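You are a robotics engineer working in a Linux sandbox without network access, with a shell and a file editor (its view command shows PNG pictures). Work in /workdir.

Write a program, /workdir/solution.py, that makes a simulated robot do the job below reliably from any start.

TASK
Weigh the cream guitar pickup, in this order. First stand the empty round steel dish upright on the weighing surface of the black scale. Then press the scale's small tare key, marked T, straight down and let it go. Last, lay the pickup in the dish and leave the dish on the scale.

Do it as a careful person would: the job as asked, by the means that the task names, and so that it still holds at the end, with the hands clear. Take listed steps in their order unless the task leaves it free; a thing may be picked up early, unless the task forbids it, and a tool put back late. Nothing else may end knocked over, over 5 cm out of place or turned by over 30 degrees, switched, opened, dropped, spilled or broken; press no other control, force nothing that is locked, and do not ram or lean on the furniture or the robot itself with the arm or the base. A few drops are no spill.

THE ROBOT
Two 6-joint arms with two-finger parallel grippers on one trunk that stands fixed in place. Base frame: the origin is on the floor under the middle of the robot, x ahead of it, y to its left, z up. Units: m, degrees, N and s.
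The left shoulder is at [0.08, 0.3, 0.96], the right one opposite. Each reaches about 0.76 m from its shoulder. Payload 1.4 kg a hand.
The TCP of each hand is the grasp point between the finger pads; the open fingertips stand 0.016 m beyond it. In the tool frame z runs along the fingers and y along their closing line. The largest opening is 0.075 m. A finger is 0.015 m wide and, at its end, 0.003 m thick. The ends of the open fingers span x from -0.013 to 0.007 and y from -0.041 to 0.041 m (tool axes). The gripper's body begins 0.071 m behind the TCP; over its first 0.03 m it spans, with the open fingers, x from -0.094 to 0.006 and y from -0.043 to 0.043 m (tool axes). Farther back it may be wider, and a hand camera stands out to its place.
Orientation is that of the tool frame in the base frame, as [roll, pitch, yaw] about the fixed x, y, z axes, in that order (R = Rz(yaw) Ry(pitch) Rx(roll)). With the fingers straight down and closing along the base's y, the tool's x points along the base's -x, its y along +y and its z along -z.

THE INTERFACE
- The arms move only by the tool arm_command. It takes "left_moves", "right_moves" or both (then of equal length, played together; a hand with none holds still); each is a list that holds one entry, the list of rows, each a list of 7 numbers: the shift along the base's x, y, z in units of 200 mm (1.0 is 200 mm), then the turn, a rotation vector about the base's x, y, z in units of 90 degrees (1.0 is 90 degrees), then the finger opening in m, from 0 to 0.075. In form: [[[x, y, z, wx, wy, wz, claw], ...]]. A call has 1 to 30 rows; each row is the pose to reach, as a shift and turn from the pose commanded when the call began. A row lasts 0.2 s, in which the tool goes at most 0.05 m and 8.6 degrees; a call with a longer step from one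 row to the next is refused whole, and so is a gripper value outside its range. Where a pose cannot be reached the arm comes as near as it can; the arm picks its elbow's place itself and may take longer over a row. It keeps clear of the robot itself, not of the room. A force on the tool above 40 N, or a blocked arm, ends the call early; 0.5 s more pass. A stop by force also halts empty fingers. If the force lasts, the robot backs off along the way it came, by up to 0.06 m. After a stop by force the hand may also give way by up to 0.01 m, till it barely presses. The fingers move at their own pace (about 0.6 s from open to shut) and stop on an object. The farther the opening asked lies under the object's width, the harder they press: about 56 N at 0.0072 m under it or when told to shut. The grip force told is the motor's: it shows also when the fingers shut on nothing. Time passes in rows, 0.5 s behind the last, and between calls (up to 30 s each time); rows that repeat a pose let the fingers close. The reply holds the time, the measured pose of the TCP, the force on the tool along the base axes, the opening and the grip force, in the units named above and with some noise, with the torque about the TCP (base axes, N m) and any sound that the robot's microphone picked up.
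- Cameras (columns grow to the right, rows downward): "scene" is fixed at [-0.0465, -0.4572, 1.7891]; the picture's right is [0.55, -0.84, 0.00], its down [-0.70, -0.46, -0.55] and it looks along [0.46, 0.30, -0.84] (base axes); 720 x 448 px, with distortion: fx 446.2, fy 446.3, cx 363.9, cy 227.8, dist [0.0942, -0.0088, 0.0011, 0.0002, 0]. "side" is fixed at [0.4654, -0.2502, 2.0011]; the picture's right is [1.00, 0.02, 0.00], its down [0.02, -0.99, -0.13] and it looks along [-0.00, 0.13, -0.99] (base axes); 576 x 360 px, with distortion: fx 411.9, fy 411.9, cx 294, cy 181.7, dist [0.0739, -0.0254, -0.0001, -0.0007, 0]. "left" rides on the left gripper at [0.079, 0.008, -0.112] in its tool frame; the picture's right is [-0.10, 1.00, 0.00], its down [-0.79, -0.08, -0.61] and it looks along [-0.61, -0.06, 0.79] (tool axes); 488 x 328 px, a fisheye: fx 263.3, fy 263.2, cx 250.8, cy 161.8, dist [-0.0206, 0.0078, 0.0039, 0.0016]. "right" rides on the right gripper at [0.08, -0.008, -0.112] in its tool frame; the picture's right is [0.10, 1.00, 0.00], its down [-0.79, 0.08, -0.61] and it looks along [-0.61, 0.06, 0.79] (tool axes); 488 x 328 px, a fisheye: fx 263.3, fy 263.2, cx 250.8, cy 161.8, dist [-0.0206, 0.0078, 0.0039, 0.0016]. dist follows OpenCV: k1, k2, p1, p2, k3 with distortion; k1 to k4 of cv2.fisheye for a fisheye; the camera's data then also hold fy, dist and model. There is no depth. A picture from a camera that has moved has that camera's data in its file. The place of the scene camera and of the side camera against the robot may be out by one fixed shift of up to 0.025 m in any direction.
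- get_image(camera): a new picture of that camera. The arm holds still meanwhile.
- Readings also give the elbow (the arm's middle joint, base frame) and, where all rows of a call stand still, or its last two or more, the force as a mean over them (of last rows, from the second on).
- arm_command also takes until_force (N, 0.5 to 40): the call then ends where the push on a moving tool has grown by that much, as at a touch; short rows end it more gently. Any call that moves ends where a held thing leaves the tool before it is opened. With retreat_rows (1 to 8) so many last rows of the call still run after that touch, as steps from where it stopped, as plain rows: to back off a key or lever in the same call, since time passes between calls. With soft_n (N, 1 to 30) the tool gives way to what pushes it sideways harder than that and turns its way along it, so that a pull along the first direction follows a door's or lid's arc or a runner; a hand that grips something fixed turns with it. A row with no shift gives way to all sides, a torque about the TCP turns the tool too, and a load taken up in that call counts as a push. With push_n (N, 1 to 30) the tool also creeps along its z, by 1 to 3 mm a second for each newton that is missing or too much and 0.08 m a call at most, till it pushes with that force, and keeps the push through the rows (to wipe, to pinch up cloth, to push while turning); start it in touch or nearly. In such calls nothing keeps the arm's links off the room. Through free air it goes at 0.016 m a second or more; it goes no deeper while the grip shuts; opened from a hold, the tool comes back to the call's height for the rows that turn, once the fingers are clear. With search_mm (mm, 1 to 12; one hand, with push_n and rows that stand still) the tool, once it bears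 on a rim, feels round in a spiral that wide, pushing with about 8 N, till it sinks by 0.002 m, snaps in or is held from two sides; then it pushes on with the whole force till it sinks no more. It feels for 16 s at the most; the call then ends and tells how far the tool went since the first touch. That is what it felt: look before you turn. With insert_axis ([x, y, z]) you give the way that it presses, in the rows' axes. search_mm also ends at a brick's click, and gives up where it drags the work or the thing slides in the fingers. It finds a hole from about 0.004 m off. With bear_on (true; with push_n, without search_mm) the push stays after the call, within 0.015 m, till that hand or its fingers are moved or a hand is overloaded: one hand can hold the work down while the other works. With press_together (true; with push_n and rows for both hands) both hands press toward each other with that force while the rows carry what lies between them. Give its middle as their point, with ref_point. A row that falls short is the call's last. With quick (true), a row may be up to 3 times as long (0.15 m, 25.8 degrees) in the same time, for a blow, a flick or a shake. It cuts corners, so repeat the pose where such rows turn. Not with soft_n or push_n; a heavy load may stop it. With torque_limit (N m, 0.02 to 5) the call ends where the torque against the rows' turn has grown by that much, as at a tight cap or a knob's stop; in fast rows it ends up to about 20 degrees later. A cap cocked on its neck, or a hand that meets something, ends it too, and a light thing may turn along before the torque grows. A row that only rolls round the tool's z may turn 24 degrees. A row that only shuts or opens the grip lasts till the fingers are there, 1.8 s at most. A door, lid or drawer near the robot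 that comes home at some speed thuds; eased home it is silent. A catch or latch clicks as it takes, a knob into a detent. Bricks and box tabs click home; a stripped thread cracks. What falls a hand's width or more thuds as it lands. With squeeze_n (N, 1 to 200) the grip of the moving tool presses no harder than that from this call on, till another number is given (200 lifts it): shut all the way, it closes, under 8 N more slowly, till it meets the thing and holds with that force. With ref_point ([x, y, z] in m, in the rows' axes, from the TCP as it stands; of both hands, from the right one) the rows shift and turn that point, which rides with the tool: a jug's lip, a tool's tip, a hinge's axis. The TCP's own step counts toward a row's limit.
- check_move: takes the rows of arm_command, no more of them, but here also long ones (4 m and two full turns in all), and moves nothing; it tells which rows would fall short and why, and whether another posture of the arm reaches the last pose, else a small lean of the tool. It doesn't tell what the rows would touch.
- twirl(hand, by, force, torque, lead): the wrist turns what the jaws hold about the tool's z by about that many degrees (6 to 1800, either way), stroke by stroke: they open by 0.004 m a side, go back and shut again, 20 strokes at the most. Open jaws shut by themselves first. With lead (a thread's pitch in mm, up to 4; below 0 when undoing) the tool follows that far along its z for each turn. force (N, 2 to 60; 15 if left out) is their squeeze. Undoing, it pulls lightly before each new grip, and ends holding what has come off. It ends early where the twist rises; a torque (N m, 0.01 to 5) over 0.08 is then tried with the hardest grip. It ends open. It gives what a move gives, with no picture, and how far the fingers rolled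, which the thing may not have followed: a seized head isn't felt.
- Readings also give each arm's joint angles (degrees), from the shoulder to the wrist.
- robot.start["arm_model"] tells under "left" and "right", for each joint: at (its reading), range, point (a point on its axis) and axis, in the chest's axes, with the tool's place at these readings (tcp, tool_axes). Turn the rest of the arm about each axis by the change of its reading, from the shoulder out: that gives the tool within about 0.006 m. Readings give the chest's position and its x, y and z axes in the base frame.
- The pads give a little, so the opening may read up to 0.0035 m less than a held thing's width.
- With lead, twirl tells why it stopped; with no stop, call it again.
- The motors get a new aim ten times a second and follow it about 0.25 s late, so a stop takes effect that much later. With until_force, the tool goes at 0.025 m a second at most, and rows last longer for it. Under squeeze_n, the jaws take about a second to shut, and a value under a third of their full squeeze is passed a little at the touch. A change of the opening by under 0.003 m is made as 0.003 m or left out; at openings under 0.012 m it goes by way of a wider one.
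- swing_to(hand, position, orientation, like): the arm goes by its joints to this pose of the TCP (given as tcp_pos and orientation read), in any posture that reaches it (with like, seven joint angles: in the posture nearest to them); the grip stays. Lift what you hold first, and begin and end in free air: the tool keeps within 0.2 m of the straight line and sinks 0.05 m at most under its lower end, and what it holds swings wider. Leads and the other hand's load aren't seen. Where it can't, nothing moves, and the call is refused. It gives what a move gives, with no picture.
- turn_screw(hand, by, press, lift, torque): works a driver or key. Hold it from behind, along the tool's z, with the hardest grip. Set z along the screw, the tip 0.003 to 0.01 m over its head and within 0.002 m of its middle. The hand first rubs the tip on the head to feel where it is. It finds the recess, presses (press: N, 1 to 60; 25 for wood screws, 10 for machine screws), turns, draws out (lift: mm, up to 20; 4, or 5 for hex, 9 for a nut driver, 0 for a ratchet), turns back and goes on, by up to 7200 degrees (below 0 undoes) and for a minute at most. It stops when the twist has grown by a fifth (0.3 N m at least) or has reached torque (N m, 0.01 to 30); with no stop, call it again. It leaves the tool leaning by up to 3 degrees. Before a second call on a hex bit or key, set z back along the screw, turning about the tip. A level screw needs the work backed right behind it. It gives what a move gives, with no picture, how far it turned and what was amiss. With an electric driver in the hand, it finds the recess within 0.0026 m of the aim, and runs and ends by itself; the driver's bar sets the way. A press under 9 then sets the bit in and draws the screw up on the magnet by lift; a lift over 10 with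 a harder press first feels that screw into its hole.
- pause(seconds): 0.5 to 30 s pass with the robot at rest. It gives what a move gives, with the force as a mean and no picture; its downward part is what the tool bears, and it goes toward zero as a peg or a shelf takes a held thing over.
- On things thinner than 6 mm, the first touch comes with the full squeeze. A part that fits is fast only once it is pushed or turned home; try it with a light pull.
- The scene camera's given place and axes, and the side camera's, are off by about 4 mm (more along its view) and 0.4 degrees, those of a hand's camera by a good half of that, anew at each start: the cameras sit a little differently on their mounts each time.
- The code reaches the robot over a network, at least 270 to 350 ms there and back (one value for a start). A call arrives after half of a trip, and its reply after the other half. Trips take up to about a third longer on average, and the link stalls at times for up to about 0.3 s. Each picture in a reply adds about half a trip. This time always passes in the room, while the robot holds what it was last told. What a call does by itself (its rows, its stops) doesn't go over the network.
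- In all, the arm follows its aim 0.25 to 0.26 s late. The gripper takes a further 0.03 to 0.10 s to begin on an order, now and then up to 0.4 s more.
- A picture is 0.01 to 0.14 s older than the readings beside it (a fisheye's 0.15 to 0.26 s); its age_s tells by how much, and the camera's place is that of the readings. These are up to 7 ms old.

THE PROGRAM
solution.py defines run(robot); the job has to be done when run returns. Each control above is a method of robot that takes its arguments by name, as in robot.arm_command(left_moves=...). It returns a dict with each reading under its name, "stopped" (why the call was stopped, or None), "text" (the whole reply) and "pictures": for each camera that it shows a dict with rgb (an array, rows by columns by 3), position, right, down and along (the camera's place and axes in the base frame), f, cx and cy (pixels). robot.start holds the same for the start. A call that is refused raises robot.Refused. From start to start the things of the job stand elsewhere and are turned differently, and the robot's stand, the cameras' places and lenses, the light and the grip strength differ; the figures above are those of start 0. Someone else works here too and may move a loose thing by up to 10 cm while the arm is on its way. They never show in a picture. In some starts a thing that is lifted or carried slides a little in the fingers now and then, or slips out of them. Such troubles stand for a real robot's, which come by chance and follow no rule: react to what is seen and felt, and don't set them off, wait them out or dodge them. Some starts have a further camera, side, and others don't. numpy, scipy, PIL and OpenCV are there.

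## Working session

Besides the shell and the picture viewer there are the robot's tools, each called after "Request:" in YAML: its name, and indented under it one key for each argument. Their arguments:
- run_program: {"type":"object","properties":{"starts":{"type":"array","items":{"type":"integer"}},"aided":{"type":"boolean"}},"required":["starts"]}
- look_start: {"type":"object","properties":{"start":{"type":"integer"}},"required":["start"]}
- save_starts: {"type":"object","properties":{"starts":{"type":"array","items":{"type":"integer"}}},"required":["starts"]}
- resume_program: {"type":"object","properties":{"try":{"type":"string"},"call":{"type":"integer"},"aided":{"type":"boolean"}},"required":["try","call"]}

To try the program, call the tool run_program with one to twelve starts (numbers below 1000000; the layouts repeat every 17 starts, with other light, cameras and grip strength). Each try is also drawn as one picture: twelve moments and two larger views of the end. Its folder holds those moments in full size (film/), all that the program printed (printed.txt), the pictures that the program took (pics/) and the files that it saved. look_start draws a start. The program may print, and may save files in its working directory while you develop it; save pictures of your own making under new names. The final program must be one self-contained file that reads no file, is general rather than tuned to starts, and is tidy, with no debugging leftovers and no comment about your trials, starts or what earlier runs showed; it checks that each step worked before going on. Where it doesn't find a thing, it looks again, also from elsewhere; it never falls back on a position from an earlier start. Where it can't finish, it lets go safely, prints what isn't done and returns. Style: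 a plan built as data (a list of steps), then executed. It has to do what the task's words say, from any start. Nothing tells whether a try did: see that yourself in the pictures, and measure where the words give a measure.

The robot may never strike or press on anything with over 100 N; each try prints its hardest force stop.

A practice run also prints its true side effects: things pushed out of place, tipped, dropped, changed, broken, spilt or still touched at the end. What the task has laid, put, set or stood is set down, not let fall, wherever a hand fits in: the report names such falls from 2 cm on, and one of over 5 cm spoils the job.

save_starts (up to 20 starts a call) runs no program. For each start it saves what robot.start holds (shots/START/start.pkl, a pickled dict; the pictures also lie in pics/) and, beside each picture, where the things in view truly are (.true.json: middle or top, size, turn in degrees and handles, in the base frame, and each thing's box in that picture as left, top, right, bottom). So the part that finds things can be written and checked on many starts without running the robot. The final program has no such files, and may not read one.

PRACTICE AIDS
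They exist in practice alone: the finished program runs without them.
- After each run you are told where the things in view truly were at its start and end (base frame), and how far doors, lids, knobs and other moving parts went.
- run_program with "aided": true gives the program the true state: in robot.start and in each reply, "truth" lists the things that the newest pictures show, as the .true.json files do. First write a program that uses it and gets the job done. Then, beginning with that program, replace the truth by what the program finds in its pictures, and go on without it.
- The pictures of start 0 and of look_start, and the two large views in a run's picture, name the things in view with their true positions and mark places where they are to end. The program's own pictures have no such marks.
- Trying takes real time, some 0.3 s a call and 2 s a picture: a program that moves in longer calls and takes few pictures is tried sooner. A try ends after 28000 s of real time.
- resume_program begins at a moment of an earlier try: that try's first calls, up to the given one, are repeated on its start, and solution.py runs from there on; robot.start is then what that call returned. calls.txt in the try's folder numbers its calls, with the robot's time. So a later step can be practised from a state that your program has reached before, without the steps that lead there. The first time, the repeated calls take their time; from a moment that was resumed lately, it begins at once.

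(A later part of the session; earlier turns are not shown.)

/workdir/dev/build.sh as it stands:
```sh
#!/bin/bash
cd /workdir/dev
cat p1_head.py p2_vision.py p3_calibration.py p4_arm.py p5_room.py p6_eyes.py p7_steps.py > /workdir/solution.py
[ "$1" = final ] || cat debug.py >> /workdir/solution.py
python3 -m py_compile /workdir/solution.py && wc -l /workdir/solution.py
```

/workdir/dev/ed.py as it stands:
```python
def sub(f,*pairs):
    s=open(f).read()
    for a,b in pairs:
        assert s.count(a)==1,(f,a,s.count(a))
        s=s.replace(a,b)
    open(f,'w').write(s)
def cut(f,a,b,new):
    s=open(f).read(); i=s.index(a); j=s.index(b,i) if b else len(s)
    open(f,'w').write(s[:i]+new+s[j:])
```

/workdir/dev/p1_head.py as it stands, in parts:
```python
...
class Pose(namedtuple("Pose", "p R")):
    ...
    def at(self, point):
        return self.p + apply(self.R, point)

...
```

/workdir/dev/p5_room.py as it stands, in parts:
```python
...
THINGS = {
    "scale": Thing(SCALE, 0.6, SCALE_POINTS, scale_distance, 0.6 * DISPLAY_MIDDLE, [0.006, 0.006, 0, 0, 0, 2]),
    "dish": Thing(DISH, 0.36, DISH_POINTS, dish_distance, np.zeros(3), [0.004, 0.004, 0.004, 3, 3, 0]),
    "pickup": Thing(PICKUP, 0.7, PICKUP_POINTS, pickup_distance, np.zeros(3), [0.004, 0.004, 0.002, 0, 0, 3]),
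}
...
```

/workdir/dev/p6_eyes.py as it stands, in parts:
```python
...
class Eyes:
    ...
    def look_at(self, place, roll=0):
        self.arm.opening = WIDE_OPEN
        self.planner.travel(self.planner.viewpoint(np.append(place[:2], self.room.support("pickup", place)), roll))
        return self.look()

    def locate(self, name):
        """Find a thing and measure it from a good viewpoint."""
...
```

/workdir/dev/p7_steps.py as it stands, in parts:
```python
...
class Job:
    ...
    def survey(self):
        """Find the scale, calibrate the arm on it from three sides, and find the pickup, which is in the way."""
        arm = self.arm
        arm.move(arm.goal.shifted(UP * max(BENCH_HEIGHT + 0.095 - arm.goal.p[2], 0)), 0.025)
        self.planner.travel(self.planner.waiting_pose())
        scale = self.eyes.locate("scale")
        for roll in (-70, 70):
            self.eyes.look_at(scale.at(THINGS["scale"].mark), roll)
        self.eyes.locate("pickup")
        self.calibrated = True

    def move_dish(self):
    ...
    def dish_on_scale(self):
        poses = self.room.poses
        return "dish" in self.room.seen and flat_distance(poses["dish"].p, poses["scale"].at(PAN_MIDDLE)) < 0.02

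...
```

View /workdir/runs/013_start16/film.png

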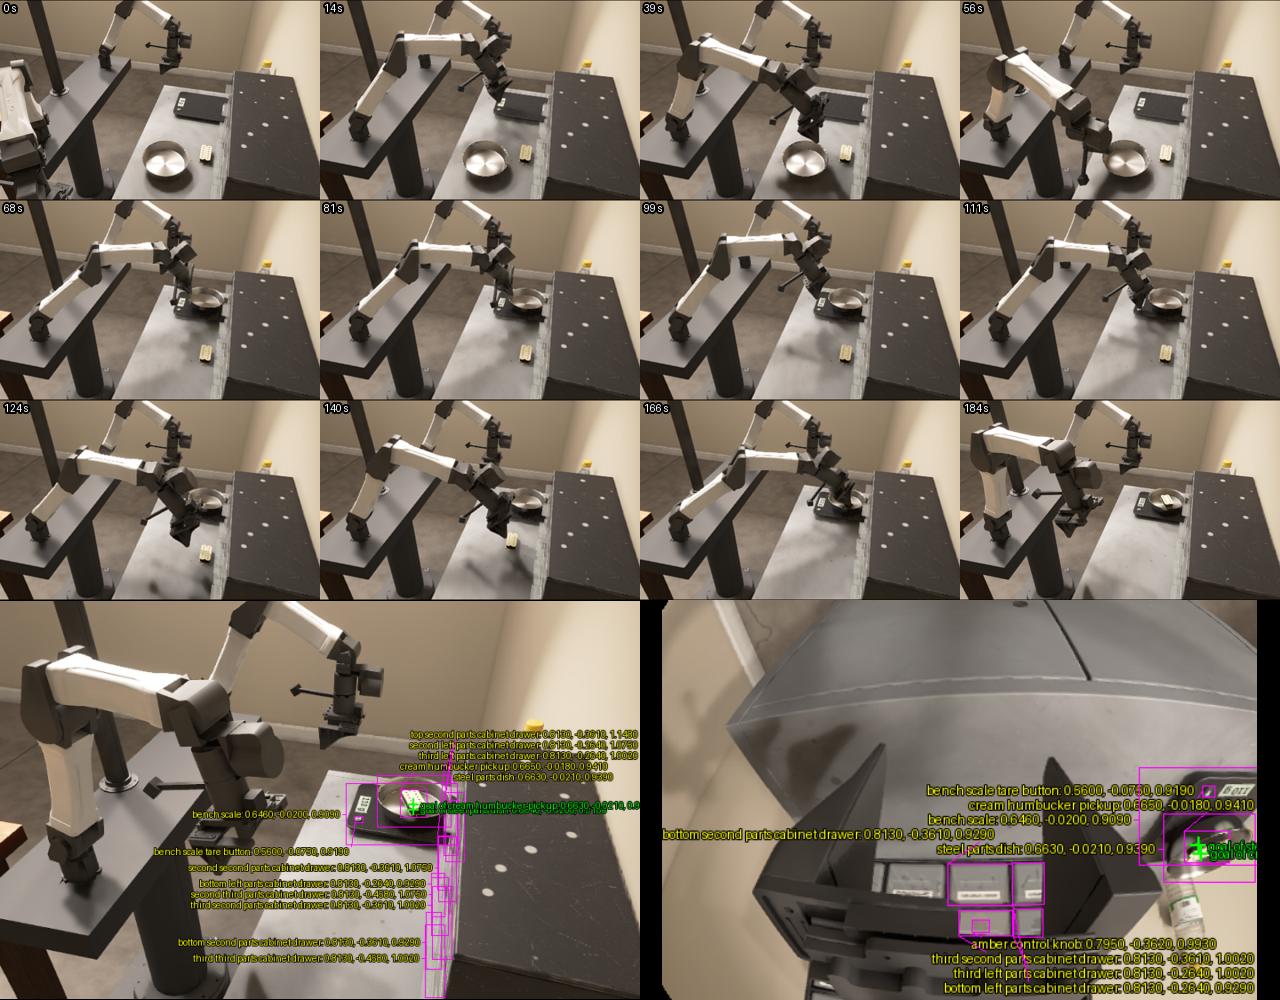

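```bash
cd /workdir/dev; cat > /tmp/e5.py <<'E'
import sys; sys.path.insert(0,'/workdir/dev')
from ed import *
sub('p7_steps.py',
('''            self.eyes.look_at(scale.at(THINGS["scale"].mark), roll)
''','''            self.eyes.look_at(scale.at(THINGS["scale"].mark), roll)
            if not self.eyes.scale_seen:
                scale = self.eyes.locate("scale")
'''),
('''        eyes.locate("scale")
        press = planner''','''        eyes.locate("scale")
        if not self.dish_on_scale():
            return
        press = planner'''))
E
python3 /tmp/e5.py; ./build.sh
```

```text
1386 /workdir/solution.py
```

Request:
run_program:
  starts: [17,18,22,25,26,28,30,32]
  aided: true

```text
start 17: the program ran to its end; ended at 195 s after 85 calls; force stops 0; side effects: none; picture: runs/014_start17/film.png
truly, at the start (base frame, m): steel parts dish middle [0.529, -0.377, 0.921], turned -102.0 degrees; bench scale pan top [0.608, 0.03, 0.918], turned -90.0 degrees; bench scale tare button middle [0.504, -0.025, 0.919], slid to -0.0 (shut 0.0, open 0.002); cream humbucker pickup middle [0.644, -0.17, 0.909], turned 64.0 degrees; parts dish top [0.529, -0.377, 0.914], turned -102.0 degrees; bench scale middle [0.59, 0.03, 0.909], turned -90.0 degrees
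truly, at the end (base frame, m): steel parts dish middle [0.599, 0.025, 0.939], turned -27.0 degrees; bench scale pan top [0.608, 0.03, 0.918], turned -90.0 degrees; bench scale tare button middle [0.504, -0.025, 0.919], slid to -0.0 (shut 0.0, open 0.002); cream humbucker pickup middle [0.61, 0.033, 0.941], turned 120.0 degrees; parts dish top [0.599, 0.025, 0.932], turned -27.0 degrees; bench scale middle [0.59, 0.03, 0.909], turned -90.0 degrees; potentiometer middle [0.794, -0.362, 1.073], turned 180.0 degrees; neck screw middle [0.778, -0.268, 0.915], turned -171.0 degrees; black control knob middle [0.794, -0.265, 0.993], turned -180.0 degrees; potentiometer middle [0.794, -0.265, 1.073], turned 180.0 degrees; third second parts cabinet drawer middle [0.813, -0.361, 1.002], slid to 0.0 (shut 0.0, open 0.125); second second parts cabinet drawer middle [0.813, -0.361, 1.075], slid to 0.0 (shut 0.0, open 0.125); third left parts cabinet drawer middle [0.813, -0.264, 1.002], slid to 0.0 (shut 0.0, open 0.125); second left parts cabinet drawer middle [0.813, -0.264, 1.075], slid to 0.0 (shut 0.0, open 0.125); bottom second parts cabinet drawer middle [0.813, -0.361, 0.929], slid to 0.0 (shut 0.0, open 0.125); third third parts cabinet drawer middle [0.813, -0.458, 1.002], slid to 0.0 (shut 0.0, open 0.125)
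truly, parts that move: bench scale tare button slides from 0 (shut) to 2 (open) mm: -0 at the start, -0 to 1.5 on the way, -0 at the end; third second parts cabinet drawer slides from 0 (shut) to 125 (open) mm: 0 at the start, 0 to 0 on the way, 0 at the end; second second parts cabinet drawer slides from 0 (shut) to 125 (open) mm: 0 at the start, 0 to 0 on the way, 0 at the end; third left parts cabinet drawer slides from 0 (shut) to 125 (open) mm: 0 at the start, 0 to 0 on the way, 0 at the end; second left parts cabinet drawer slides from 0 (shut) to 125 (open) mm: 0 at the start, 0 to 0 on the way, 0 at the end; bottom second parts cabinet drawer slides from 0 (shut) to 125 (open) mm: 0 at the start, 0 to 0 on the way, 0 at the end; bottom left parts cabinet drawer slides from 0 (shut) to 125 (open) mm: 0 at the start, 0 to 0 on the way, 0 at the end; top left parts cabinet drawer slides from 0 (shut) to 125 (open) mm: 0 at the start, 0 to 0 on the way, 0 at the end
Trying to lay the pickup in the dish: the pickup is not where it was.
Done: the pickup lies in the dish on the tared scale.

start 18: the program ran to its end; ended at 173 s after 80 calls; force stops 0; side effects: none; picture: runs/014_start18/film.png
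truly, at the start (base frame, m): steel parts dish middle [0.636, -0.367, 0.921], turned -14.0 degrees; bench scale pan top [0.608, 0.016, 0.918], turned -90.0 degrees; bench scale tare button middle [0.504, -0.039, 0.919], slid to -0.0 (shut 0.0, open 0.002); cream humbucker pickup middle [0.687, -0.21, 0.909], turned 98.0 degrees; parts dish top [0.636, -0.367, 0.914], turned -14.0 degrees; bench scale middle [0.59, 0.016, 0.909], turned -90.0 degrees
truly, at the end (base frame, m): steel parts dish middle [0.603, 0.011, 0.939], turned 34.0 degrees; bench scale pan top [0.608, 0.016, 0.918], turned -90.0 degrees; bench scale tare button middle [0.504, -0.039, 0.919], slid to -0.0 (shut 0.0, open 0.002); cream humbucker pickup middle [0.616, 0.014, 0.941], turned 118.0 degrees; parts dish top [0.603, 0.011, 0.932], turned 34.0 degrees; bench scale middle [0.59, 0.016, 0.909], turned -90.0 degrees; potentiometer middle [0.794, -0.362, 1.073], turned 180.0 degrees; amber control knob middle [0.795, -0.362, 0.993], turned -180.0 degrees; potentiometer middle [0.794, -0.265, 1.073], turned 180.0 degrees; neck screw middle [0.778, -0.268, 0.915], turned -171.0 degrees; third second parts cabinet drawer middle [0.813, -0.361, 1.002], slid to 0.0 (shut 0.0, open 0.125); second second parts cabinet drawer middle [0.813, -0.361, 1.075], slid to 0.0 (shut 0.0, open 0.125); third left parts cabinet drawer middle [0.813, -0.264, 1.002], slid to 0.0 (shut 0.0, open 0.125); second left parts cabinet drawer middle [0.813, -0.264, 1.075], slid to 0.0 (shut 0.0, open 0.125); bottom second parts cabinet drawer middle [0.813, -0.361, 0.929], slid to 0.0 (shut 0.0, open 0.125); third third parts cabinet drawer middle [0.813, -0.458, 1.002], slid to 0.0 (shut 0.0, open 0.125)
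truly, parts that move: bench scale tare button slides from 0 (shut) to 2 (open) mm: -0 at the start, -0 to 1.1 on the way, -0 at the end; third second parts cabinet drawer slides from 0 (shut) to 125 (open) mm: 0 at the start, 0 to 0 on the way, 0 at the end; second second parts cabinet drawer slides from 0 (shut) to 125 (open) mm: 0 at the start, 0 to 0 on the way, 0 at the end; third left parts cabinet drawer slides from 0 (shut) to 125 (open) mm: 0 at the start, 0 to 0 on the way, 0 at the end; second left parts cabinet drawer slides from 0 (shut) to 125 (open) mm: 0 at the start, 0 to 0 on the way, 0 at the end; bottom left parts cabinet drawer slides from 0 (shut) to 125 (open) mm: 0 at the start, 0 to 0 on the way, 0 at the end; top left parts cabinet drawer slides from 0 (shut) to 125 (open) mm: 0 at the start, 0 to 0 on the way, 0 at the end; bottom second parts cabinet drawer slides from 0 (shut) to 125 (open) mm: 0 at the start, 0 to 0 on the way, 0 at the end
Done: the pickup lies in the dish on the tared scale.

start 22: the program ran to its end; ended at 186 s after 84 calls; force stops 0; side effects: none; picture: runs/014_start22/film.png
truly, at the start (base frame, m): steel parts dish middle [0.557, -0.399, 0.921], turned 123.0 degrees; bench scale pan top [0.608, 0.012, 0.918], turned -90.0 degrees; bench scale tare button middle [0.504, -0.043, 0.919], slid to -0.0 (shut 0.0, open 0.002); cream humbucker pickup middle [0.625, -0.155, 0.909], turned 149.0 degrees; parts dish top [0.557, -0.399, 0.914], turned 123.0 degrees; bench scale middle [0.59, 0.012, 0.909], turned -90.0 degrees
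truly, at the end (base frame, m): steel parts dish middle [0.597, 0.009, 0.939], turned 175.0 degrees; bench scale pan top [0.608, 0.012, 0.918], turned -90.0 degrees; bench scale tare button middle [0.504, -0.043, 0.919], slid to -0.0 (shut 0.0, open 0.002); cream humbucker pickup middle [0.607, 0.017, 0.941], turned -151.0 degrees; parts dish top [0.597, 0.009, 0.932], turned 175.0 degrees; bench scale middle [0.59, 0.012, 0.909], turned -90.0 degrees; potentiometer middle [0.794, -0.362, 1.073], turned 180.0 degrees; amber control knob middle [0.795, -0.362, 0.993], turned -180.0 degrees; potentiometer middle [0.794, -0.265, 1.073], turned 180.0 degrees; black control knob middle [0.794, -0.265, 0.993], turned -180.0 degrees; third second parts cabinet drawer middle [0.813, -0.361, 1.002], slid to 0.0 (shut 0.0, open 0.125); second second parts cabinet drawer middle [0.813, -0.361, 1.075], slid to 0.0 (shut 0.0, open 0.125); third left parts cabinet drawer middle [0.813, -0.264, 1.002], slid to 0.0 (shut 0.0, open 0.125); second left parts cabinet drawer middle [0.813, -0.264, 1.075], slid to 0.0 (shut 0.0, open 0.125); bottom second parts cabinet drawer middle [0.813, -0.361, 0.929], slid to 0.0 (shut 0.0, open 0.125); third third parts cabinet drawer middle [0.813, -0.458, 1.002], slid to 0.0 (shut 0.0, open 0.125)
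truly, parts that move: bench scale tare button slides from 0 (shut) to 2 (open) mm: -0 at the start, -0 to 1.9 on the way, -0 at the end; third second parts cabinet drawer slides from 0 (shut) to 125 (open) mm: 0 at the start, 0 to 0 on the way, 0 at the end; second second parts cabinet drawer slides from 0 (shut) to 125 (open) mm: 0 at the start, 0 to 0 on the way, 0 at the end; third left parts cabinet drawer slides from 0 (shut) to 125 (open) mm: 0 at the start, 0 to 0 on the way, 0 at the end; second left parts cabinet drawer slides from 0 (shut) to 125 (open) mm: 0 at the start, 0 to 0 on the way, 0 at the end; bottom second parts cabinet drawer slides from 0 (shut) to 125 (open) mm: 0 at the start, 0 to 0 on the way, 0 at the end; bottom left parts cabinet drawer slides from 0 (shut) to 125 (open) mm: 0 at the start, 0 to 0 on the way, 0 at the end; top left parts cabinet drawer slides from 0 (shut) to 125 (open) mm: 0 at the start, 0 to 0 on the way, 0 at the end
Done: the pickup lies in the dish on the tared scale.

start 25: the program ran to its end; ended at 170 s after 78 calls; force stops 0; side effects: none; picture: runs/014_start25/film.png
truly, at the start (base frame, m): steel parts dish middle [0.654, -0.394, 0.921], turned -20.0 degrees; bench scale pan top [0.603, -0.07, 0.918], turned -90.0 degrees; bench scale tare button middle [0.499, -0.125, 0.919], slid to -0.0 (shut 0.0, open 0.002); cream humbucker pickup middle [0.64, -0.206, 0.909], turned -145.0 degrees; parts dish top [0.654, -0.394, 0.914], turned -20.0 degrees; bench scale middle [0.585, -0.07, 0.909], turned -90.0 degrees
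truly, at the end (base frame, m): steel parts dish middle [0.599, -0.075, 0.939], turned 15.0 degrees; bench scale pan top [0.603, -0.07, 0.918], turned -90.0 degrees; bench scale tare button middle [0.499, -0.125, 0.919], slid to -0.0 (shut 0.0, open 0.002); cream humbucker pickup middle [0.599, -0.077, 0.941], turned -157.0 degrees; parts dish top [0.599, -0.075, 0.932], turned 15.0 degrees; bench scale middle [0.585, -0.07, 0.909], turned -90.0 degrees; potentiometer middle [0.844, -0.315, 1.073], turned 180.0 degrees; black control knob middle [0.844, -0.315, 0.993], turned -180.0 degrees; potentiometer middle [0.844, -0.412, 1.073], turned 180.0 degrees; amber control knob middle [0.845, -0.412, 0.993], turned -180.0 degrees
truly, parts that move: bench scale tare button slides from 0 (shut) to 2 (open) mm: -0 at the start, -0 to 1.7 on the way, -0 at the end; third left parts cabinet drawer slides from 0 (shut) to 125 (open) mm: 0 at the start, 0 to 0 on the way, 0 at the end; second left parts cabinet drawer slides from 0 (shut) to 125 (open) mm: 0 at the start, 0 to 0 on the way, 0 at the end; bottom left parts cabinet drawer slides from 0 (shut) to 125 (open) mm: 0 at the start, 0 to 0 on the way, 0 at the end; top left parts cabinet drawer slides from 0 (shut) to 125 (open) mm: 0 at the start, 0 to 0 on the way, 0 at the end; third second parts cabinet drawer slides from 0 (shut) to 125 (open) mm: 0 at the start, 0 to 0 on the way, 0 at the end; second second parts cabinet drawer slides from 0 (shut) to 125 (open) mm: 0 at the start, 0 to 0 on the way, 0 at the end; bottom second parts cabinet drawer slides from 0 (shut) to 125 (open) mm: 0 at the start, 0 to 0 on the way, 0 at the end
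Done: the pickup lies in the dish on the tared scale.

start 26: the program ran to its end; ended at 166 s after 75 calls; force stops 0; side effects: none; picture: runs/014_start26/film.png
truly, at the start (base frame, m): steel parts dish middle [0.523, -0.419, 0.921], turned -44.0 degrees; bench scale pan top [0.608, -0.073, 0.918], turned -90.0 degrees; bench scale tare button middle [0.504, -0.128, 0.919], slid to -0.0 (shut 0.0, open 0.002); cream humbucker pickup middle [0.514, -0.241, 0.909], turned -161.0 degrees; parts dish top [0.523, -0.419, 0.914], turned -44.0 degrees; bench scale middle [0.59, -0.073, 0.909], turned -90.0 degrees
truly, at the end (base frame, m): steel parts dish middle [0.598, -0.078, 0.939], turned -20.0 degrees; bench scale pan top [0.608, -0.073, 0.918], turned -90.0 degrees; bench scale tare button middle [0.504, -0.128, 0.919], slid to -0.0 (shut 0.0, open 0.002); cream humbucker pickup middle [0.599, -0.079, 0.941], turned -158.0 degrees; parts dish top [0.598, -0.078, 0.932], turned -20.0 degrees; bench scale middle [0.59, -0.073, 0.909], turned -90.0 degrees; amber control knob middle [0.795, -0.362, 0.993], turned -180.0 degrees; black control knob middle [0.794, -0.265, 0.993], turned -180.0 degrees; neck screw middle [0.778, -0.268, 0.915], turned -171.0 degrees; third second parts cabinet drawer middle [0.813, -0.361, 1.002], slid to 0.0 (shut 0.0, open 0.125); second second parts cabinet drawer middle [0.813, -0.361, 1.075], slid to 0.0 (shut 0.0, open 0.125); third left parts cabinet drawer middle [0.813, -0.264, 1.002], slid to 0.0 (shut 0.0, open 0.125); second left parts cabinet drawer middle [0.813, -0.264, 1.075], slid to 0.0 (shut 0.0, open 0.125); bottom second parts cabinet drawer middle [0.813, -0.361, 0.929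], slid to 0.0 (shut 0.0, open 0.125); third third parts cabinet drawer middle [0.813, -0.458, 1.002], slid to 0.0 (shut 0.0, open 0.125); second third parts cabinet drawer middle [0.813, -0.458, 1.075], slid to 0.0 (shut 0.0, open 0.125)
truly, parts that move: bench scale tare button slides from 0 (shut) to 2 (open) mm: -0 at the start, -0 to 2 on the way, -0 at the end; third second parts cabinet drawer slides from 0 (shut) to 125 (open) mm: 0 at the start, 0 to 0 on the way, 0 at the end; second second parts cabinet drawer slides from 0 (shut) to 125 (open) mm: 0 at the start, 0 to 0 on the way, 0 at the end; third left parts cabinet drawer slides from 0 (shut) to 125 (open) mm: 0 at the start, 0 to 0 on the way, 0 at the end; second left parts cabinet drawer slides from 0 (shut) to 125 (open) mm: 0 at the start, 0 to 0 on the way, 0 at the end; bottom second parts cabinet drawer slides from 0 (shut) to 125 (open) mm: 0 at the start, 0 to 0 on the way, 0 at the end; bottom left parts cabinet drawer slides from 0 (shut) to 125 (open) mm: 0 at the start, 0 to 0 on the way, 0 at the end; top left parts cabinet drawer slides from 0 (shut) to 125 (open) mm: 0 at the start, 0 to 0 on the way, 0 at the end
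Done: the pickup lies in the dish on the tared scale.

start 28: the program ran to its end; ended at 189 s after 83 calls; force stops 0; side effects: none; picture: runs/014_start28/film.png
truly, at the start (base frame, m): steel parts dish middle [0.553, -0.414, 0.921], turned 30.0 degrees; bench scale pan top [0.608, 0.014, 0.918], turned -90.0 degrees; bench scale tare button middle [0.504, -0.041, 0.919], slid to -0.0 (shut 0.0, open 0.002); cream humbucker pickup middle [0.573, -0.165, 0.909], turned -174.0 degrees; parts dish top [0.553, -0.414, 0.914], turned 30.0 degrees; bench scale middle [0.59, 0.014, 0.909], turned -90.0 degrees
truly, at the end (base frame, m): steel parts dish middle [0.595, 0.009, 0.939], turned 94.0 degrees; bench scale pan top [0.608, 0.014, 0.918], turned -90.0 degrees; bench scale tare button middle [0.504, -0.041, 0.919], slid to -0.0 (shut 0.0, open 0.002); cream humbucker pickup middle [0.608, 0.016, 0.941], turned -150.0 degrees; parts dish top [0.595, 0.009, 0.932], turned 94.0 degrees; bench scale middle [0.59, 0.014, 0.909], turned -90.0 degrees; amber control knob middle [0.795, -0.362, 0.993], turned -180.0 degrees; black control knob middle [0.794, -0.265, 0.993], turned -180.0 degrees; third second parts cabinet drawer middle [0.813, -0.361, 1.002], slid to 0.0 (shut 0.0, open 0.125); second second parts cabinet drawer middle [0.813, -0.361, 1.075], slid to 0.0 (shut 0.0, open 0.125); third left parts cabinet drawer middle [0.813, -0.264, 1.002], slid to 0.0 (shut 0.0, open 0.125); second left parts cabinet drawer middle [0.813, -0.264, 1.075], slid to 0.0 (shut 0.0, open 0.125); bottom second parts cabinet drawer middle [0.813, -0.361, 0.929], slid to 0.0 (shut 0.0, open 0.125); third third parts cabinet drawer middle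 [0.813, -0.458, 1.002], slid to 0.0 (shut 0.0, open 0.125); second third parts cabinet drawer middle [0.813, -0.458, 1.075], slid to 0.0 (shut 0.0, open 0.125); top second parts cabinet drawer middle [0.813, -0.361, 1.148], slid to 0.0 (shut 0.0, open 0.125)
truly, parts that move: bench scale tare button slides from 0 (shut) to 2 (open) mm: -0 at the start, -0 to 2 on the way, -0 at the end; third second parts cabinet drawer slides from 0 (shut) to 125 (open) mm: 0 at the start, 0 to 0 on the way, 0 at the end; second second parts cabinet drawer slides from 0 (shut) to 125 (open) mm: 0 at the start, 0 to 0 on the way, 0 at the end; third left parts cabinet drawer slides from 0 (shut) to 125 (open) mm: 0 at the start, 0 to 0 on the way, 0 at the end; second left parts cabinet drawer slides from 0 (shut) to 125 (open) mm: 0 at the start, 0 to 0 on the way, 0 at the end; bottom second parts cabinet drawer slides from 0 (shut) to 125 (open) mm: 0 at the start, 0 to 0 on the way, 0 at the end; third third parts cabinet drawer slides from 0 (shut) to 125 (open) mm: 0 at the start, 0 to 0 on the way, 0 at the end; bottom left parts cabinet drawer slides from 0 (shut) to 125 (open) mm: 0 at the start, 0 to 0 on the way, 0 at the end
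Trying to stand the dish on the scale: the dish is not where it was.
Done: the pickup lies in the dish on the tared scale.

start 30: the program ran to its end; ended at 186 s after 83 calls; force stops 0; side effects: none; picture: runs/014_start30/film.png
truly, at the start (base frame, m): steel parts dish middle [0.632, -0.316, 0.921], turned -16.0 degrees; bench scale pan top [0.608, 0.013, 0.918], turned -90.0 degrees; bench scale tare button middle [0.504, -0.042, 0.919], slid to -0.0 (shut 0.0, open 0.002); cream humbucker pickup middle [0.676, -0.15, 0.909], turned -32.0 degrees; parts dish top [0.632, -0.316, 0.914], turned -16.0 degrees; bench scale middle [0.59, 0.013, 0.909], turned -90.0 degrees
truly, at the end (base frame, m): steel parts dish middle [0.604, 0.016, 0.939], turned 40.0 degrees; bench scale pan top [0.608, 0.013, 0.918], turned -90.0 degrees; bench scale tare button middle [0.504, -0.042, 0.919], slid to -0.0 (shut 0.0, open 0.002); cream humbucker pickup middle [0.62, 0.028, 0.941], turned 27.0 degrees; parts dish top [0.604, 0.016, 0.932], turned 40.0 degrees; bench scale middle [0.59, 0.013, 0.909], turned -90.0 degrees; amber control knob middle [0.795, -0.362, 0.993], turned -180.0 degrees; neck screw middle [0.778, -0.268, 0.915], turned -171.0 degrees; third second parts cabinet drawer middle [0.813, -0.361, 1.002], slid to 0.0 (shut 0.0, open 0.125); second second parts cabinet drawer middle [0.813, -0.361, 1.075], slid to 0.0 (shut 0.0, open 0.125); third left parts cabinet drawer middle [0.813, -0.264, 1.002], slid to 0.0 (shut 0.0, open 0.125); second left parts cabinet drawer middle [0.813, -0.264, 1.075], slid to 0.0 (shut 0.0, open 0.125); bottom second parts cabinet drawer middle [0.813, -0.361, 0.929], slid to 0.0 (shut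 0.0, open 0.125); third third parts cabinet drawer middle [0.813, -0.458, 1.002], slid to 0.0 (shut 0.0, open 0.125); top second parts cabinet drawer middle [0.813, -0.361, 1.148], slid to 0.0 (shut 0.0, open 0.125); second third parts cabinet drawer middle [0.813, -0.458, 1.075], slid to 0.0 (shut 0.0, open 0.125)
truly, parts that move: bench scale tare button slides from 0 (shut) to 2 (open) mm: -0 at the start, -0 to 2 on the way, -0 at the end; third second parts cabinet drawer slides from 0 (shut) to 125 (open) mm: 0 at the start, 0 to 0 on the way, 0 at the end; second second parts cabinet drawer slides from 0 (shut) to 125 (open) mm: 0 at the start, 0 to 0 on the way, 0 at the end; third left parts cabinet drawer slides from 0 (shut) to 125 (open) mm: 0 at the start, 0 to 0 on the way, 0 at the end; bottom second parts cabinet drawer slides from 0 (shut) to 125 (open) mm: 0 at the start, 0 to 0 on the way, 0 at the end; second left parts cabinet drawer slides from 0 (shut) to 125 (open) mm: 0 at the start, 0 to 0 on the way, 0 at the end; bottom left parts cabinet drawer slides from 0 (shut) to 125 (open) mm: 0 at the start, 0 to 0 on the way, 0 at the end; top left parts cabinet drawer slides from 0 (shut) to 125 (open) mm: 0 at the start, 0 to 0 on the way, 0 at the end
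Done: the pickup lies in the dish on the tared scale.

start 32: the program ran to its end; ended at 174 s after 78 calls; force stops 0; side effects: none; picture: runs/014_start32/film.png
truly, at the start (base frame, m): steel parts dish middle [0.629, -0.303, 0.921], turned -45.0 degrees; bench scale pan top [0.608, 0.011, 0.918], turned -90.0 degrees; bench scale tare button middle [0.504, -0.044, 0.919], slid to -0.0 (shut 0.0, open 0.002); cream humbucker pickup middle [0.694, -0.154, 0.909], turned -167.0 degrees; parts dish top [0.629, -0.303, 0.914], turned -45.0 degrees; bench scale middle [0.59, 0.011, 0.909], turned -90.0 degrees; bottom left parts cabinet drawer middle [0.813, -0.264, 0.929], slid to 0.0 (shut 0.0, open 0.125); bottom second parts cabinet drawer middle [0.813, -0.361, 0.929], slid to 0.0 (shut 0.0, open 0.125); third left parts cabinet drawer middle [0.813, -0.264, 1.002], slid to 0.0 (shut 0.0, open 0.125); third second parts cabinet drawer middle [0.813, -0.361, 1.002], slid to 0.0 (shut 0.0, open 0.125); right cupboard door middle [0.457, -0.425, 0.47], turned to 0.0 degrees (shut 0.0, open 105.0); tremolo spring middle [0.8, -0.482, 0.916], turned -171.0 degrees; tremolo spring middle [0.812, -0.458, 0.916], turned -180.0 degrees; spare bridge post middle [0.8, -0.459, 0.995], turned -171.0 degrees; bottom third parts cabinet drawer middle [0.813, -0.458, 0.929], slid to 0.0 (shut 0.0, open 0.125); spare bridge post middle [0.812, -0.435, 0.995], turned 180.0 degrees
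truly, at the end (base frame, m): steel parts dish middle [0.598, 0.001, 0.939], turned -27.0 degrees; bench scale pan top [0.608, 0.011, 0.918], turned -90.0 degrees; bench scale tare button middle [0.504, -0.044, 0.919], slid to -0.0 (shut 0.0, open 0.002); cream humbucker pickup middle [0.605, 0.004, 0.941], turned -152.0 degrees; parts dish top [0.598, 0.001, 0.932], turned -27.0 degrees; bench scale middle [0.59, 0.011, 0.909], turned -90.0 degrees; amber control knob middle [0.795, -0.362, 0.993], turned -180.0 degrees; black control knob middle [0.794, -0.265, 0.993], turned -180.0 degrees; third second parts cabinet drawer middle [0.813, -0.361, 1.002], slid to 0.0 (shut 0.0, open 0.125); second second parts cabinet drawer middle [0.813, -0.361, 1.075], slid to 0.0 (shut 0.0, open 0.125); third left parts cabinet drawer middle [0.813, -0.264, 1.002], slid to 0.0 (shut 0.0, open 0.125); second left parts cabinet drawer middle [0.813, -0.264, 1.075], slid to 0.0 (shut 0.0, open 0.125); bottom second parts cabinet drawer middle [0.813, -0.361, 0.929], slid to 0.0 (shut 0.0, open 0.125); third third parts cabinet drawer middle [0.813, -0.458, 1.002], slid to 0.0 (shut 0.0, open 0.125); top second parts cabinet drawer middle [0.813, -0.361, 1.148], slid to 0.0 (shut 0.0, open 0.125); second third parts cabinet drawer middle [0.813, -0.458, 1.075], slid to 0.0 (shut 0.0, open 0.125)
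truly, parts that move: bench scale tare button slides from 0 (shut) to 2 (open) mm: -0 at the start, -0 to 2 on the way, -0 at the end; bottom left parts cabinet drawer slides from 0 (shut) to 125 (open) mm: 0 at the start, 0 to 0 on the way, 0 at the end; bottom second parts cabinet drawer slides from 0 (shut) to 125 (open) mm: 0 at the start, 0 to 0 on the way, 0 at the end; third left parts cabinet drawer slides from 0 (shut) to 125 (open) mm: 0 at the start, 0 to 0 on the way, 0 at the end; third second parts cabinet drawer slides from 0 (shut) to 125 (open) mm: 0 at the start, 0 to 0 on the way, 0 at the end; right cupboard door turns from 0 (shut) to 105 (open) degrees: 0 at the start, 0 to 0 on the way, 0 at the end; bottom third parts cabinet drawer slides from 0 (shut) to 125 (open) mm: 0 at the start, 0 to 0 on the way, 0 at the end; second left parts cabinet drawer slides from 0 (shut) to 125 (open) mm: 0 at the start, 0 to 0 on the way, 0 at the end
Done: the pickup lies in the dish on the tared scale.
```

```bash
cd /workdir/dev; for s in 18 17 25; do sed -n '/== press_key/,/== move_pickup/p' /workdir/runs/014_start$s/dbg.txt | cut -c1-150 | tail -14; done; grep -h -E "MEASURE" /workdir/runs/014_*/dbg.txt | cut -c1-170; grep -h -E "SPOT" /workdir/runs/014_*/dbg.txt | awk '{for(i=1;i<=NF;i++) if($i=="score") print $2,$(i+1)}' | sort | awk '{a[$1]=a[$1]" "$2} END{for(k in a) print k,a[k]}'
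```

```text
  #44 t106 n1 g[497.  -32.9 952.8] e[-1.   0.1 -1.6] a0.3 F[4.4 2.4 1.2] gap 0.0/42   
 settle 1.8 trim [0. 0. 0. 0. 0. 0.] q [31.5 41.7 54.7 56.7 91.5 -1.7]
  #45 t107 n1 g[497.  -32.9 945.8] e[-1.2 -0.3 -2.7] a0.3 F[4.9 3.2 1.2] gap 0.0/41   
  #46 t109 n1 g[497.  -32.9 945.8] e[-0.4 -0.1  1.6] a0.2 F[-5.  -3.6 -2.2] gap 0.0/41   
 settle 1.7 trim [-0.   0.1 -0.7  0.4 -0.  -0.2] q [31.4 41.4 56.1 55.4 91.3 -1.7]
  #47 t111 n4 g[497.  -32.9 941.8] e[1.3 0.9 3.6] a0.4 F[3.8 3.  1. ] gap 0.0/41   
  #48 t112 n3 g[497.  -32.9 937.8] e[1.1 0.7 2.8] a0.2 F[4.8 2.2 1.3] gap 0.0/41   
  #49 t114 n2 g[497.  -32.9 933.8] e[0.7 0.6 3. ] a0.1 F[6.9 4.9 2.7] gap 0.0/41   heard: click
  #50 t116 n3 g[497.  -32.9 927.8] e[0.6 0.4 8.8] a0.6 F[1.3 1.3 2.7] gap 0.0/42   
  #51 t118 n3 g[497.  -32.9 962.8] e[-0.5  0.2  3. ] a0.5 F[-4.9 -3.3 -1.8] gap 0.0/41   
  #52 t120 n4 g[ 473.4  -16.  1030.6] e[-0.6 -1.2 -1.4] a0.2 F[ 0.1 -1.  -3.1] gap 74.9/0   
LOOK #53 scale_seen True weight False q [-0.   0.1  0.4  0.7 -1.4  1.6] scale [584.4  24.6 900.3] 0.8 slack [ 0.2 -0.3 -0.2]
SPOT scale [584.4  24.6 900.3] 0.8 score 0.58 ERR [0. 0. 0.] yaw -90.0 true tilt 0
== move_pickup
  #42 t107 n1 g[514.5 -30.  957.4] e[-1.3 -0.3 -1.2] a0.2 F[3.3 1.6 0.1] gap 0.0/41   
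 settle 1.8 trim [0. 0. 0. 0. 0. 0.] q [30.8 44.1 52.2 57.8 89.2  1.9]
  #43 t109 n1 g[514.5 -30.  950.4] e[-1.   0.4 -2.7] a0.3 F[ 1.1  0.4 -1.2] gap 0.0/41   
  #44 t110 n1 g[514.5 -30.  950.4] e[ 0.4 -0.1  1.8] a0.3 F[-1.1 -0.5 -2.6] gap 0.0/41   
 settle 1.8 trim [-0.1 -0.1 -0.4  0.2 -0.1 -0.2] q [30.6 44.1 53.1 56.6 89.   1.6]
  #45 t112 n4 g[514.5 -30.  946.4] e[0.7 0.2 1.4] a0.2 F[4.4 2.4 1.6] gap 0.0/42   
  #46 t114 n2 g[514.5 -30.  942.4] e[ 1.5 -0.1  2.3] a0.2 F[4.9 2.9 1.6] gap 0.0/41   
  #47 t116 n3 g[514.5 -30.  938.4] e[1.5 0.5 4.3] a0.4 F[6.6 4.  2.5] gap 0.0/42   heard: click
  #48 t118 n3 g[514.5 -30.  932.4] e[1.3 0.3 9.3] a0.9 F[4.7 2.6 3.7] gap 0.0/41   
  #49 t120 n3 g[514.5 -30.  967.4] e[-0.9 -1.1  1.4] a0.1 F[-4.4 -1.1 -2. ] gap 0.0/41   
  #50 t122 n4 g[ 484.4  -18.2 1042.7] e[ 1.9 -0.2 -0.8] a0.3 F[ 0.7  0.2 -1.8] gap 74.7/0   
LOOK #51 scale_seen True weight False q [-0.  -0.8 -0.  -2.   0.8 -1.9] scale [603.8  25.8 905.1] -0.7 slack [ 0.1 -0.8 -0.1]
SPOT scale [603.8  25.8 905.1] -0.7 score 0.55 ERR [0. 0. 0.] yaw -90.0 true tilt 0
== move_pickup
 settle 1.4 trim [ 0.  -1.4  2.  -1.2  0.  -0. ] q [22.  42.6 50.1 70.4 89.3  0.9]
  #43 t101 n1 g[ 490.8 -125.9  944.7] e[-2.1 -0.9 -0.3] a0.2 F[6.5 3.8 1.9] gap 0.0/43   
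  #44 t103 n1 g[ 490.8 -125.9  944.7] e[-0.5  0.7  2.1] a0.4 F[-10.5  -3.9  -4.4] gap 0.0/44   
  #45 t104 n1 g[ 490.8 -125.9  944.7] e[ 1.4 -0.4 -0.8] a0.6 F[-0.8 -0.7  0.4] gap 0.0/44   
 settle 1.6 trim [ 0.  -0.3  0.5 -0.6  0.3  0. ] q [22.  42.4 52.4 68.1 90.   1.2]
  #46 t106 n4 g[ 490.8 -125.9  940.7] e[ 1.3 -0.5 -1.1] a0.3 F[ 1.6  2.  -0.3] gap 0.0/44   
  #47 t108 n3 g[ 490.8 -125.9  936.7] e[ 1.6  0.1 -0.1] a0.5 F[5.2 1.8 2.5] gap 0.0/44   
  #48 t110 n3 g[ 490.8 -125.9  932.7] e[ 1.8 -1.1  0.9] a0.5 F[6.4 1.9 3.1] gap 0.0/44   heard: click
  #49 t113 n6 g[ 490.8 -125.9  926.7] e[0.7 0.1 4.6] a0.7 F[-3.  -1.6  2.7] gap 0.0/44   
  #50 t115 n4 g[ 490.8 -125.9  961.7] e[ 0.9 -1.6  0.1] a0.4 F[-5.6 -2.3 -3.6] gap 0.0/44   
  #51 t117 n3 g[ 488.3  -88.1 1013.6] e[ 0.5 -1.9 -2.6] a0.6 F[2.4 1.  1.3] gap 75.0/0   
LOOK #52 scale_seen True weight False q [ 0.   0.2  0.8  1.8  0.7 -1.1] scale [576.2 -72.2 899.1] -0.7 slack [-0.2 -0.9 -0. ]
SPOT scale [576.2 -72.2 899.1] -0.7 score 0.56 ERR [0. 0. 0.] yaw -90.0 true tilt 0
== move_pickup
MEASURE #15 dish score 0.56 [ 536.8 -379.9  904.8] tilt 0.6 vs expected [1.7 2.4 0.4] [-0.5  0.4  0. ] ERR [-1.1  1.5  0.4] yaw -77.3 true tilt 0
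MEASURE #22 dish score 0.50 [ 541.6 -357.   942.3] tilt 6.0 vs expected [ 3.7  8.7 -9.4] [-0.8  6.2 -0.2] ERR [ 7.4  9.1 -1.3] yaw -79.7 true tilt 5
MEASURE #26 dish score 0.62 [625.2  14.2 941.5] tilt 1.5 vs expected [ 9.9 -7.6 -1.1] [ 1.4  0.  -0. ] ERR [3.8 2.  3.1] yaw -82.3 true tilt 2
MEASURE #63 pickup score 0.78 [ 573.7 -115.8  905.4] tilt 0.0 vs expected [-1.4  0.8  0.6] [ 0.   0.  -0.7] ERR [-1.3  1.   0.3] yaw -0.8 true tilt 0
MEASURE #71 dish score 0.47 [617.6  26.1 922. ] tilt 2.9 vs expected [ 4.3  8.8 -1.1] [ 2.6 -1.3  0. ] ERR [ 4.1  4.6 -1. ] yaw 27.8 true tilt 0
MEASURE #15 dish score 0.61 [ 630.9 -354.1  896.5] tilt 0.9 vs expected [ 2.2  7.4 -2.7] [-0.5  0.8  0. ] ERR [-7.5  2.4 -2.7] yaw 12.8 true tilt 0
MEASURE #24 dish score 0.67 [ 627.8 -338.3  936.5] tilt 5.0 vs expected [-0.4  1.4 -7.6] [-1.9  4.7 -0. ] ERR [-3.   2.9 -2.8] yaw 9.1 true tilt 5
MEASURE #28 dish score 0.63 [596.7  23.8 940.8] tilt 0.2 vs expected [-1.  -0.8 -0.3] [-0.   0.1 -0. ] ERR [-2.9  3.8 -0.4] yaw 15.9 true tilt 1
MEASURE #57 pickup score 0.71 [ 676.2 -206.5  901.8] tilt 0.0 vs expected [-2.9 -1.8  1.4] [ 0.   0.  -1.2] ERR [-8.3 -6.4  1.4] yaw 1.4 true tilt 0
MEASURE #67 dish score 0.46 [598.5  16.5 916.8] tilt 1.5 vs expected [ 0.   2.6 -0.4] [-0.5 -1.5  0. ] ERR [ 0.5 -3.2 -1.5] yaw -34.8 true tilt 0
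MEASURE #15 dish score 0.56 [ 548.8 -398.6  896.3] tilt 1.8 vs expected [-0.3  0.6 -3.8] [-0.4 -1.7  0. ] ERR [-1.6 -5.  -3.8] yaw 56.4 true tilt 0
MEASURE #24 dish score 0.65 [ 552.4 -389.3  937. ] tilt 2.7 vs expected [ 3.8 -6.2 -4.5] [1.  4.7 0. ] ERR [ 4.6 -6.2 -2.1] yaw 59.3 true tilt 3
MEASURE #27 dish score 0.62 [584.8  11.  941.2] tilt 0.9 vs expected [-5.2 -2.1  1.3] [ 0.1  0.6 -0. ] ERR [3.  0.1 2.1] yaw 43.0 true tilt 1
MEASURE #58 pickup score 0.79 [ 613.3 -151.2  902.9] tilt 0.0 vs expected [-2.8  2.   2.2] [ 0.   0.  -0.9] ERR [-2.   0.2  2.2] yaw -1.1 true tilt 0
MEASURE #70 dish score 0.59 [592.5  15.6 919.5] tilt 3.4 vs expected [4.5 7.3 1.1] [ 2.3 -2.5  0. ] ERR [4.8 2.2 0.8] yaw 4.8 true tilt 0
MEASURE #15 dish score 0.59 [ 646.8 -393.4  901. ] tilt 1.4 vs expected [4.8 7.4 2. ] [-1.4  0.2  0. ] ERR [6.6 5.5 1.9] yaw 21.0 true tilt 0
MEASURE #23 dish score 0.61 [ 641.4 -381.   942.9] tilt 4.2 vs expected [-3.8  8.6 -3.2] [ 0.1  4.8 -0.2] ERR [3.3 9.  4.8] yaw 13.9 true tilt 5
MEASURE #26 dish score 0.59 [591.8 -76.6 934.9] tilt 0.7 vs expected [ 3.9 -0.9 -2.2] [ 0.3 -1.1 -0. ] ERR [-3.   5.6  1.9] yaw 21.0 true tilt 1
MEASURE #56 pickup score 0.83 [ 630.3 -212.3  899.5] tilt 0.0 vs expected [-0.7 -1.8 -0.1] [ 0.   0.  -0.4] ERR [ 1.1 -3.2 -0.1] yaw -0.3 true tilt 0
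MEASURE #65 dish score 0.67 [585.6 -78.2 919.7] tilt 1.5 vs expected [-1.8  5.2  2.6] [ 1.1 -1.   0. ] ERR [-4.6 -1.   2.1] yaw -14.3 true tilt 0
MEASURE #15 dish score 0.61 [ 526.9 -417.7  902.9] tilt 1.4 vs expected [-1.1  2.1  1.5] [-0.5 -1.3  0. ] ERR [-2.3 -0.5  1.1] yaw 44.0 true tilt 0
MEASURE #22 dish score 0.58 [ 522.3 -424.3  935.5] tilt 2.4 vs expected [ 3.   3.2 -6.3] [ 2.1  3.2 -0. ] ERR [ 3.3 -1.8 -0.2] yaw 42.7 true tilt 3
MEASURE #25 dish score 0.58 [603.8 -72.8 938.2] tilt 0.5 vs expected [-1.5  0.3  0.8] [ 0.1 -0.7 -0. ] ERR [0.3 2.1 2.5] yaw 31.5 true tilt 3
MEASURE #54 pickup score 0.77 [ 519.7 -239.9  902.1] tilt 0.0 vs expected [0.1 0.2 0.3] [0.  0.  0.4] ERR [ 0.3 -1.5  0.2] yaw 0.8 true tilt 0
MEASURE #62 dish score 0.64 [604.  -78.2 920.2] tilt 1.1 vs expected [-1.3 -1.7  0.4] [-0.8 -0.7  0. ] ERR [ 0.4 -2.4  0.3] yaw 20.0 true tilt 0
MEASURE #21 dish score 0.59 [ 587.7 -479.8  904.4] tilt 0.9 vs expected [-0.8  2.9  1.6] [-0.9  0.3  0. ] ERR [-3.7  2.4  1.6] yaw -30.2 true tilt 0
MEASURE #28 dish score 0.53 [ 584.2 -465.6  935.6] tilt 3.5 vs expected [-3.3 -2.7 -7.3] [ 0.2  3.4 -0. ] ERR [-3.   1.6  0.8] yaw -31.1 true tilt 5
MEASURE #32 dish score 0.60 [618.9  20.1 937.6] tilt 1.9 vs expected [ 9.   5.3 -3.8] [-1.9 -0.3  0. ] ERR [4.8 4.6 1.8] yaw -41.3 true tilt 3
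MEASURE #61 pickup score 0.75 [ 578.4 -163.8  905.3] tilt 0.0 vs expected [-2.5  1.3  1.7] [0.  0.  0.2] ERR [-2.6 -0.4  1.7] yaw 0.2 true tilt 0
MEASURE #69 dish score 0.59 [609.1  15.4 922.3] tilt 4.3 vs expected [4.8 8.7 1.1] [ 2.5 -3.5  0. ] ERR [4.5 3.8 0.6] yaw 86.0 true tilt 0
MEASURE #17 dish score 0.53 [ 622.4 -296.5  891.2] tilt 5.3 vs expected [ 2.8  7.7 -9.8] [ 5.3 -0.4  0. ] ERR [-2.3 -6.1 -9.9] yaw 13.7 true tilt 0
MEASURE #26 dish score 0.63 [ 612.1 -286.5  940.6] tilt 5.8 vs expected [-8.2 -3.6 -6.5] [-1.6  5.6  0.5] ERR [-5.4 -9.1 -5.5] yaw 11.9 true tilt 5
MEASURE #29 dish score 0.62 [582.5  30.5 938.4] tilt 0.1 vs expected [ 2.1  0.8 -1. ] [ 0.7 -0.8  0. ] ERR [-1.3 -7.8  3.4] yaw 8.9 true tilt 5
MEASURE #59 pickup score 0.83 [ 655.2 -143.2  903.6] tilt 0.0 vs expected [-3.7  3.5 -1.2] [0. 0. 1.] ERR [-2.5 -0.4 -1.2] yaw 0.8 true tilt 0
MEASURE #70 dish score 0.57 [592.   23.5 922.6] tilt 4.5 vs expected [ 1.7 -7.4  3.5] [ 3.7 -2.6  0. ] ERR [ 7.6  0.8 -0.3] yaw -42.9 true tilt 0
MEASURE #15 dish score 0.58 [ 621.9 -304.7  902.6] tilt 2.2 vs expected [0.1 2.8 1. ] [ 0.5 -2.1  0. ] ERR [-3.3 -0.5  1.1] yaw 44.8 true tilt 0
MEASURE #23 dish score 0.53 [ 616.5 -318.5  940.2] tilt 1.3 vs expected [-2.1  3.2 -5.8] [-1.1  3.6 -0. ] ERR [-1.6 -2.8  0.8] yaw 40.4 true tilt 3
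MEASURE #26 dish score 0.56 [598.6  11.3 940.8] tilt 1.7 vs expected [ 4.   5.9 -0.5] [ 0.8  0.1 -0. ] ERR [4.8 5.3 2.4] yaw 42.4 true tilt 3
MEASURE #55 pickup score 0.77 [ 684.  -155.9  905.6] tilt 0.0 vs expected [-5.1  1.6  2.7] [0.  0.  1.2] ERR [-4.1 -1.   2.7] yaw -0.2 true tilt 0
MEASURE #64 dish score 0.53 [592.2  -2.2 919.9] tilt 1.4 vs expected [0.1 0.1 0.1] [-1.2 -0.7  0. ] ERR [ 1.2 -1.7 -1. ] yaw 26.9 true tilt 0
pickup  0.72 0.75 0.75 0.76 0.77 0.77 0.78 0.80 0.80 0.81 0.81 0.81 0.82 0.83 0.84 0.84 0.84 0.84 0.85 0.85 0.85 0.86 0.87 0.87 0.88 0.88
dish  0.42 0.46 0.47 0.48 0.49 0.50 0.51 0.51 0.51 0.53 0.53 0.54 0.54 0.54 0.54 0.54 0.54 0.56 0.57 0.57 0.58 0.58 0.60 0.61 0.61 0.62
scale  0.43 0.47 0.49 0.49 0.51 0.51 0.51 0.52 0.52 0.55 0.56 0.56 0.56 0.57 0.58 0.60 0.62 0.71 0.74 0.75 0.77 0.79 0.80 0.82 0.85
```

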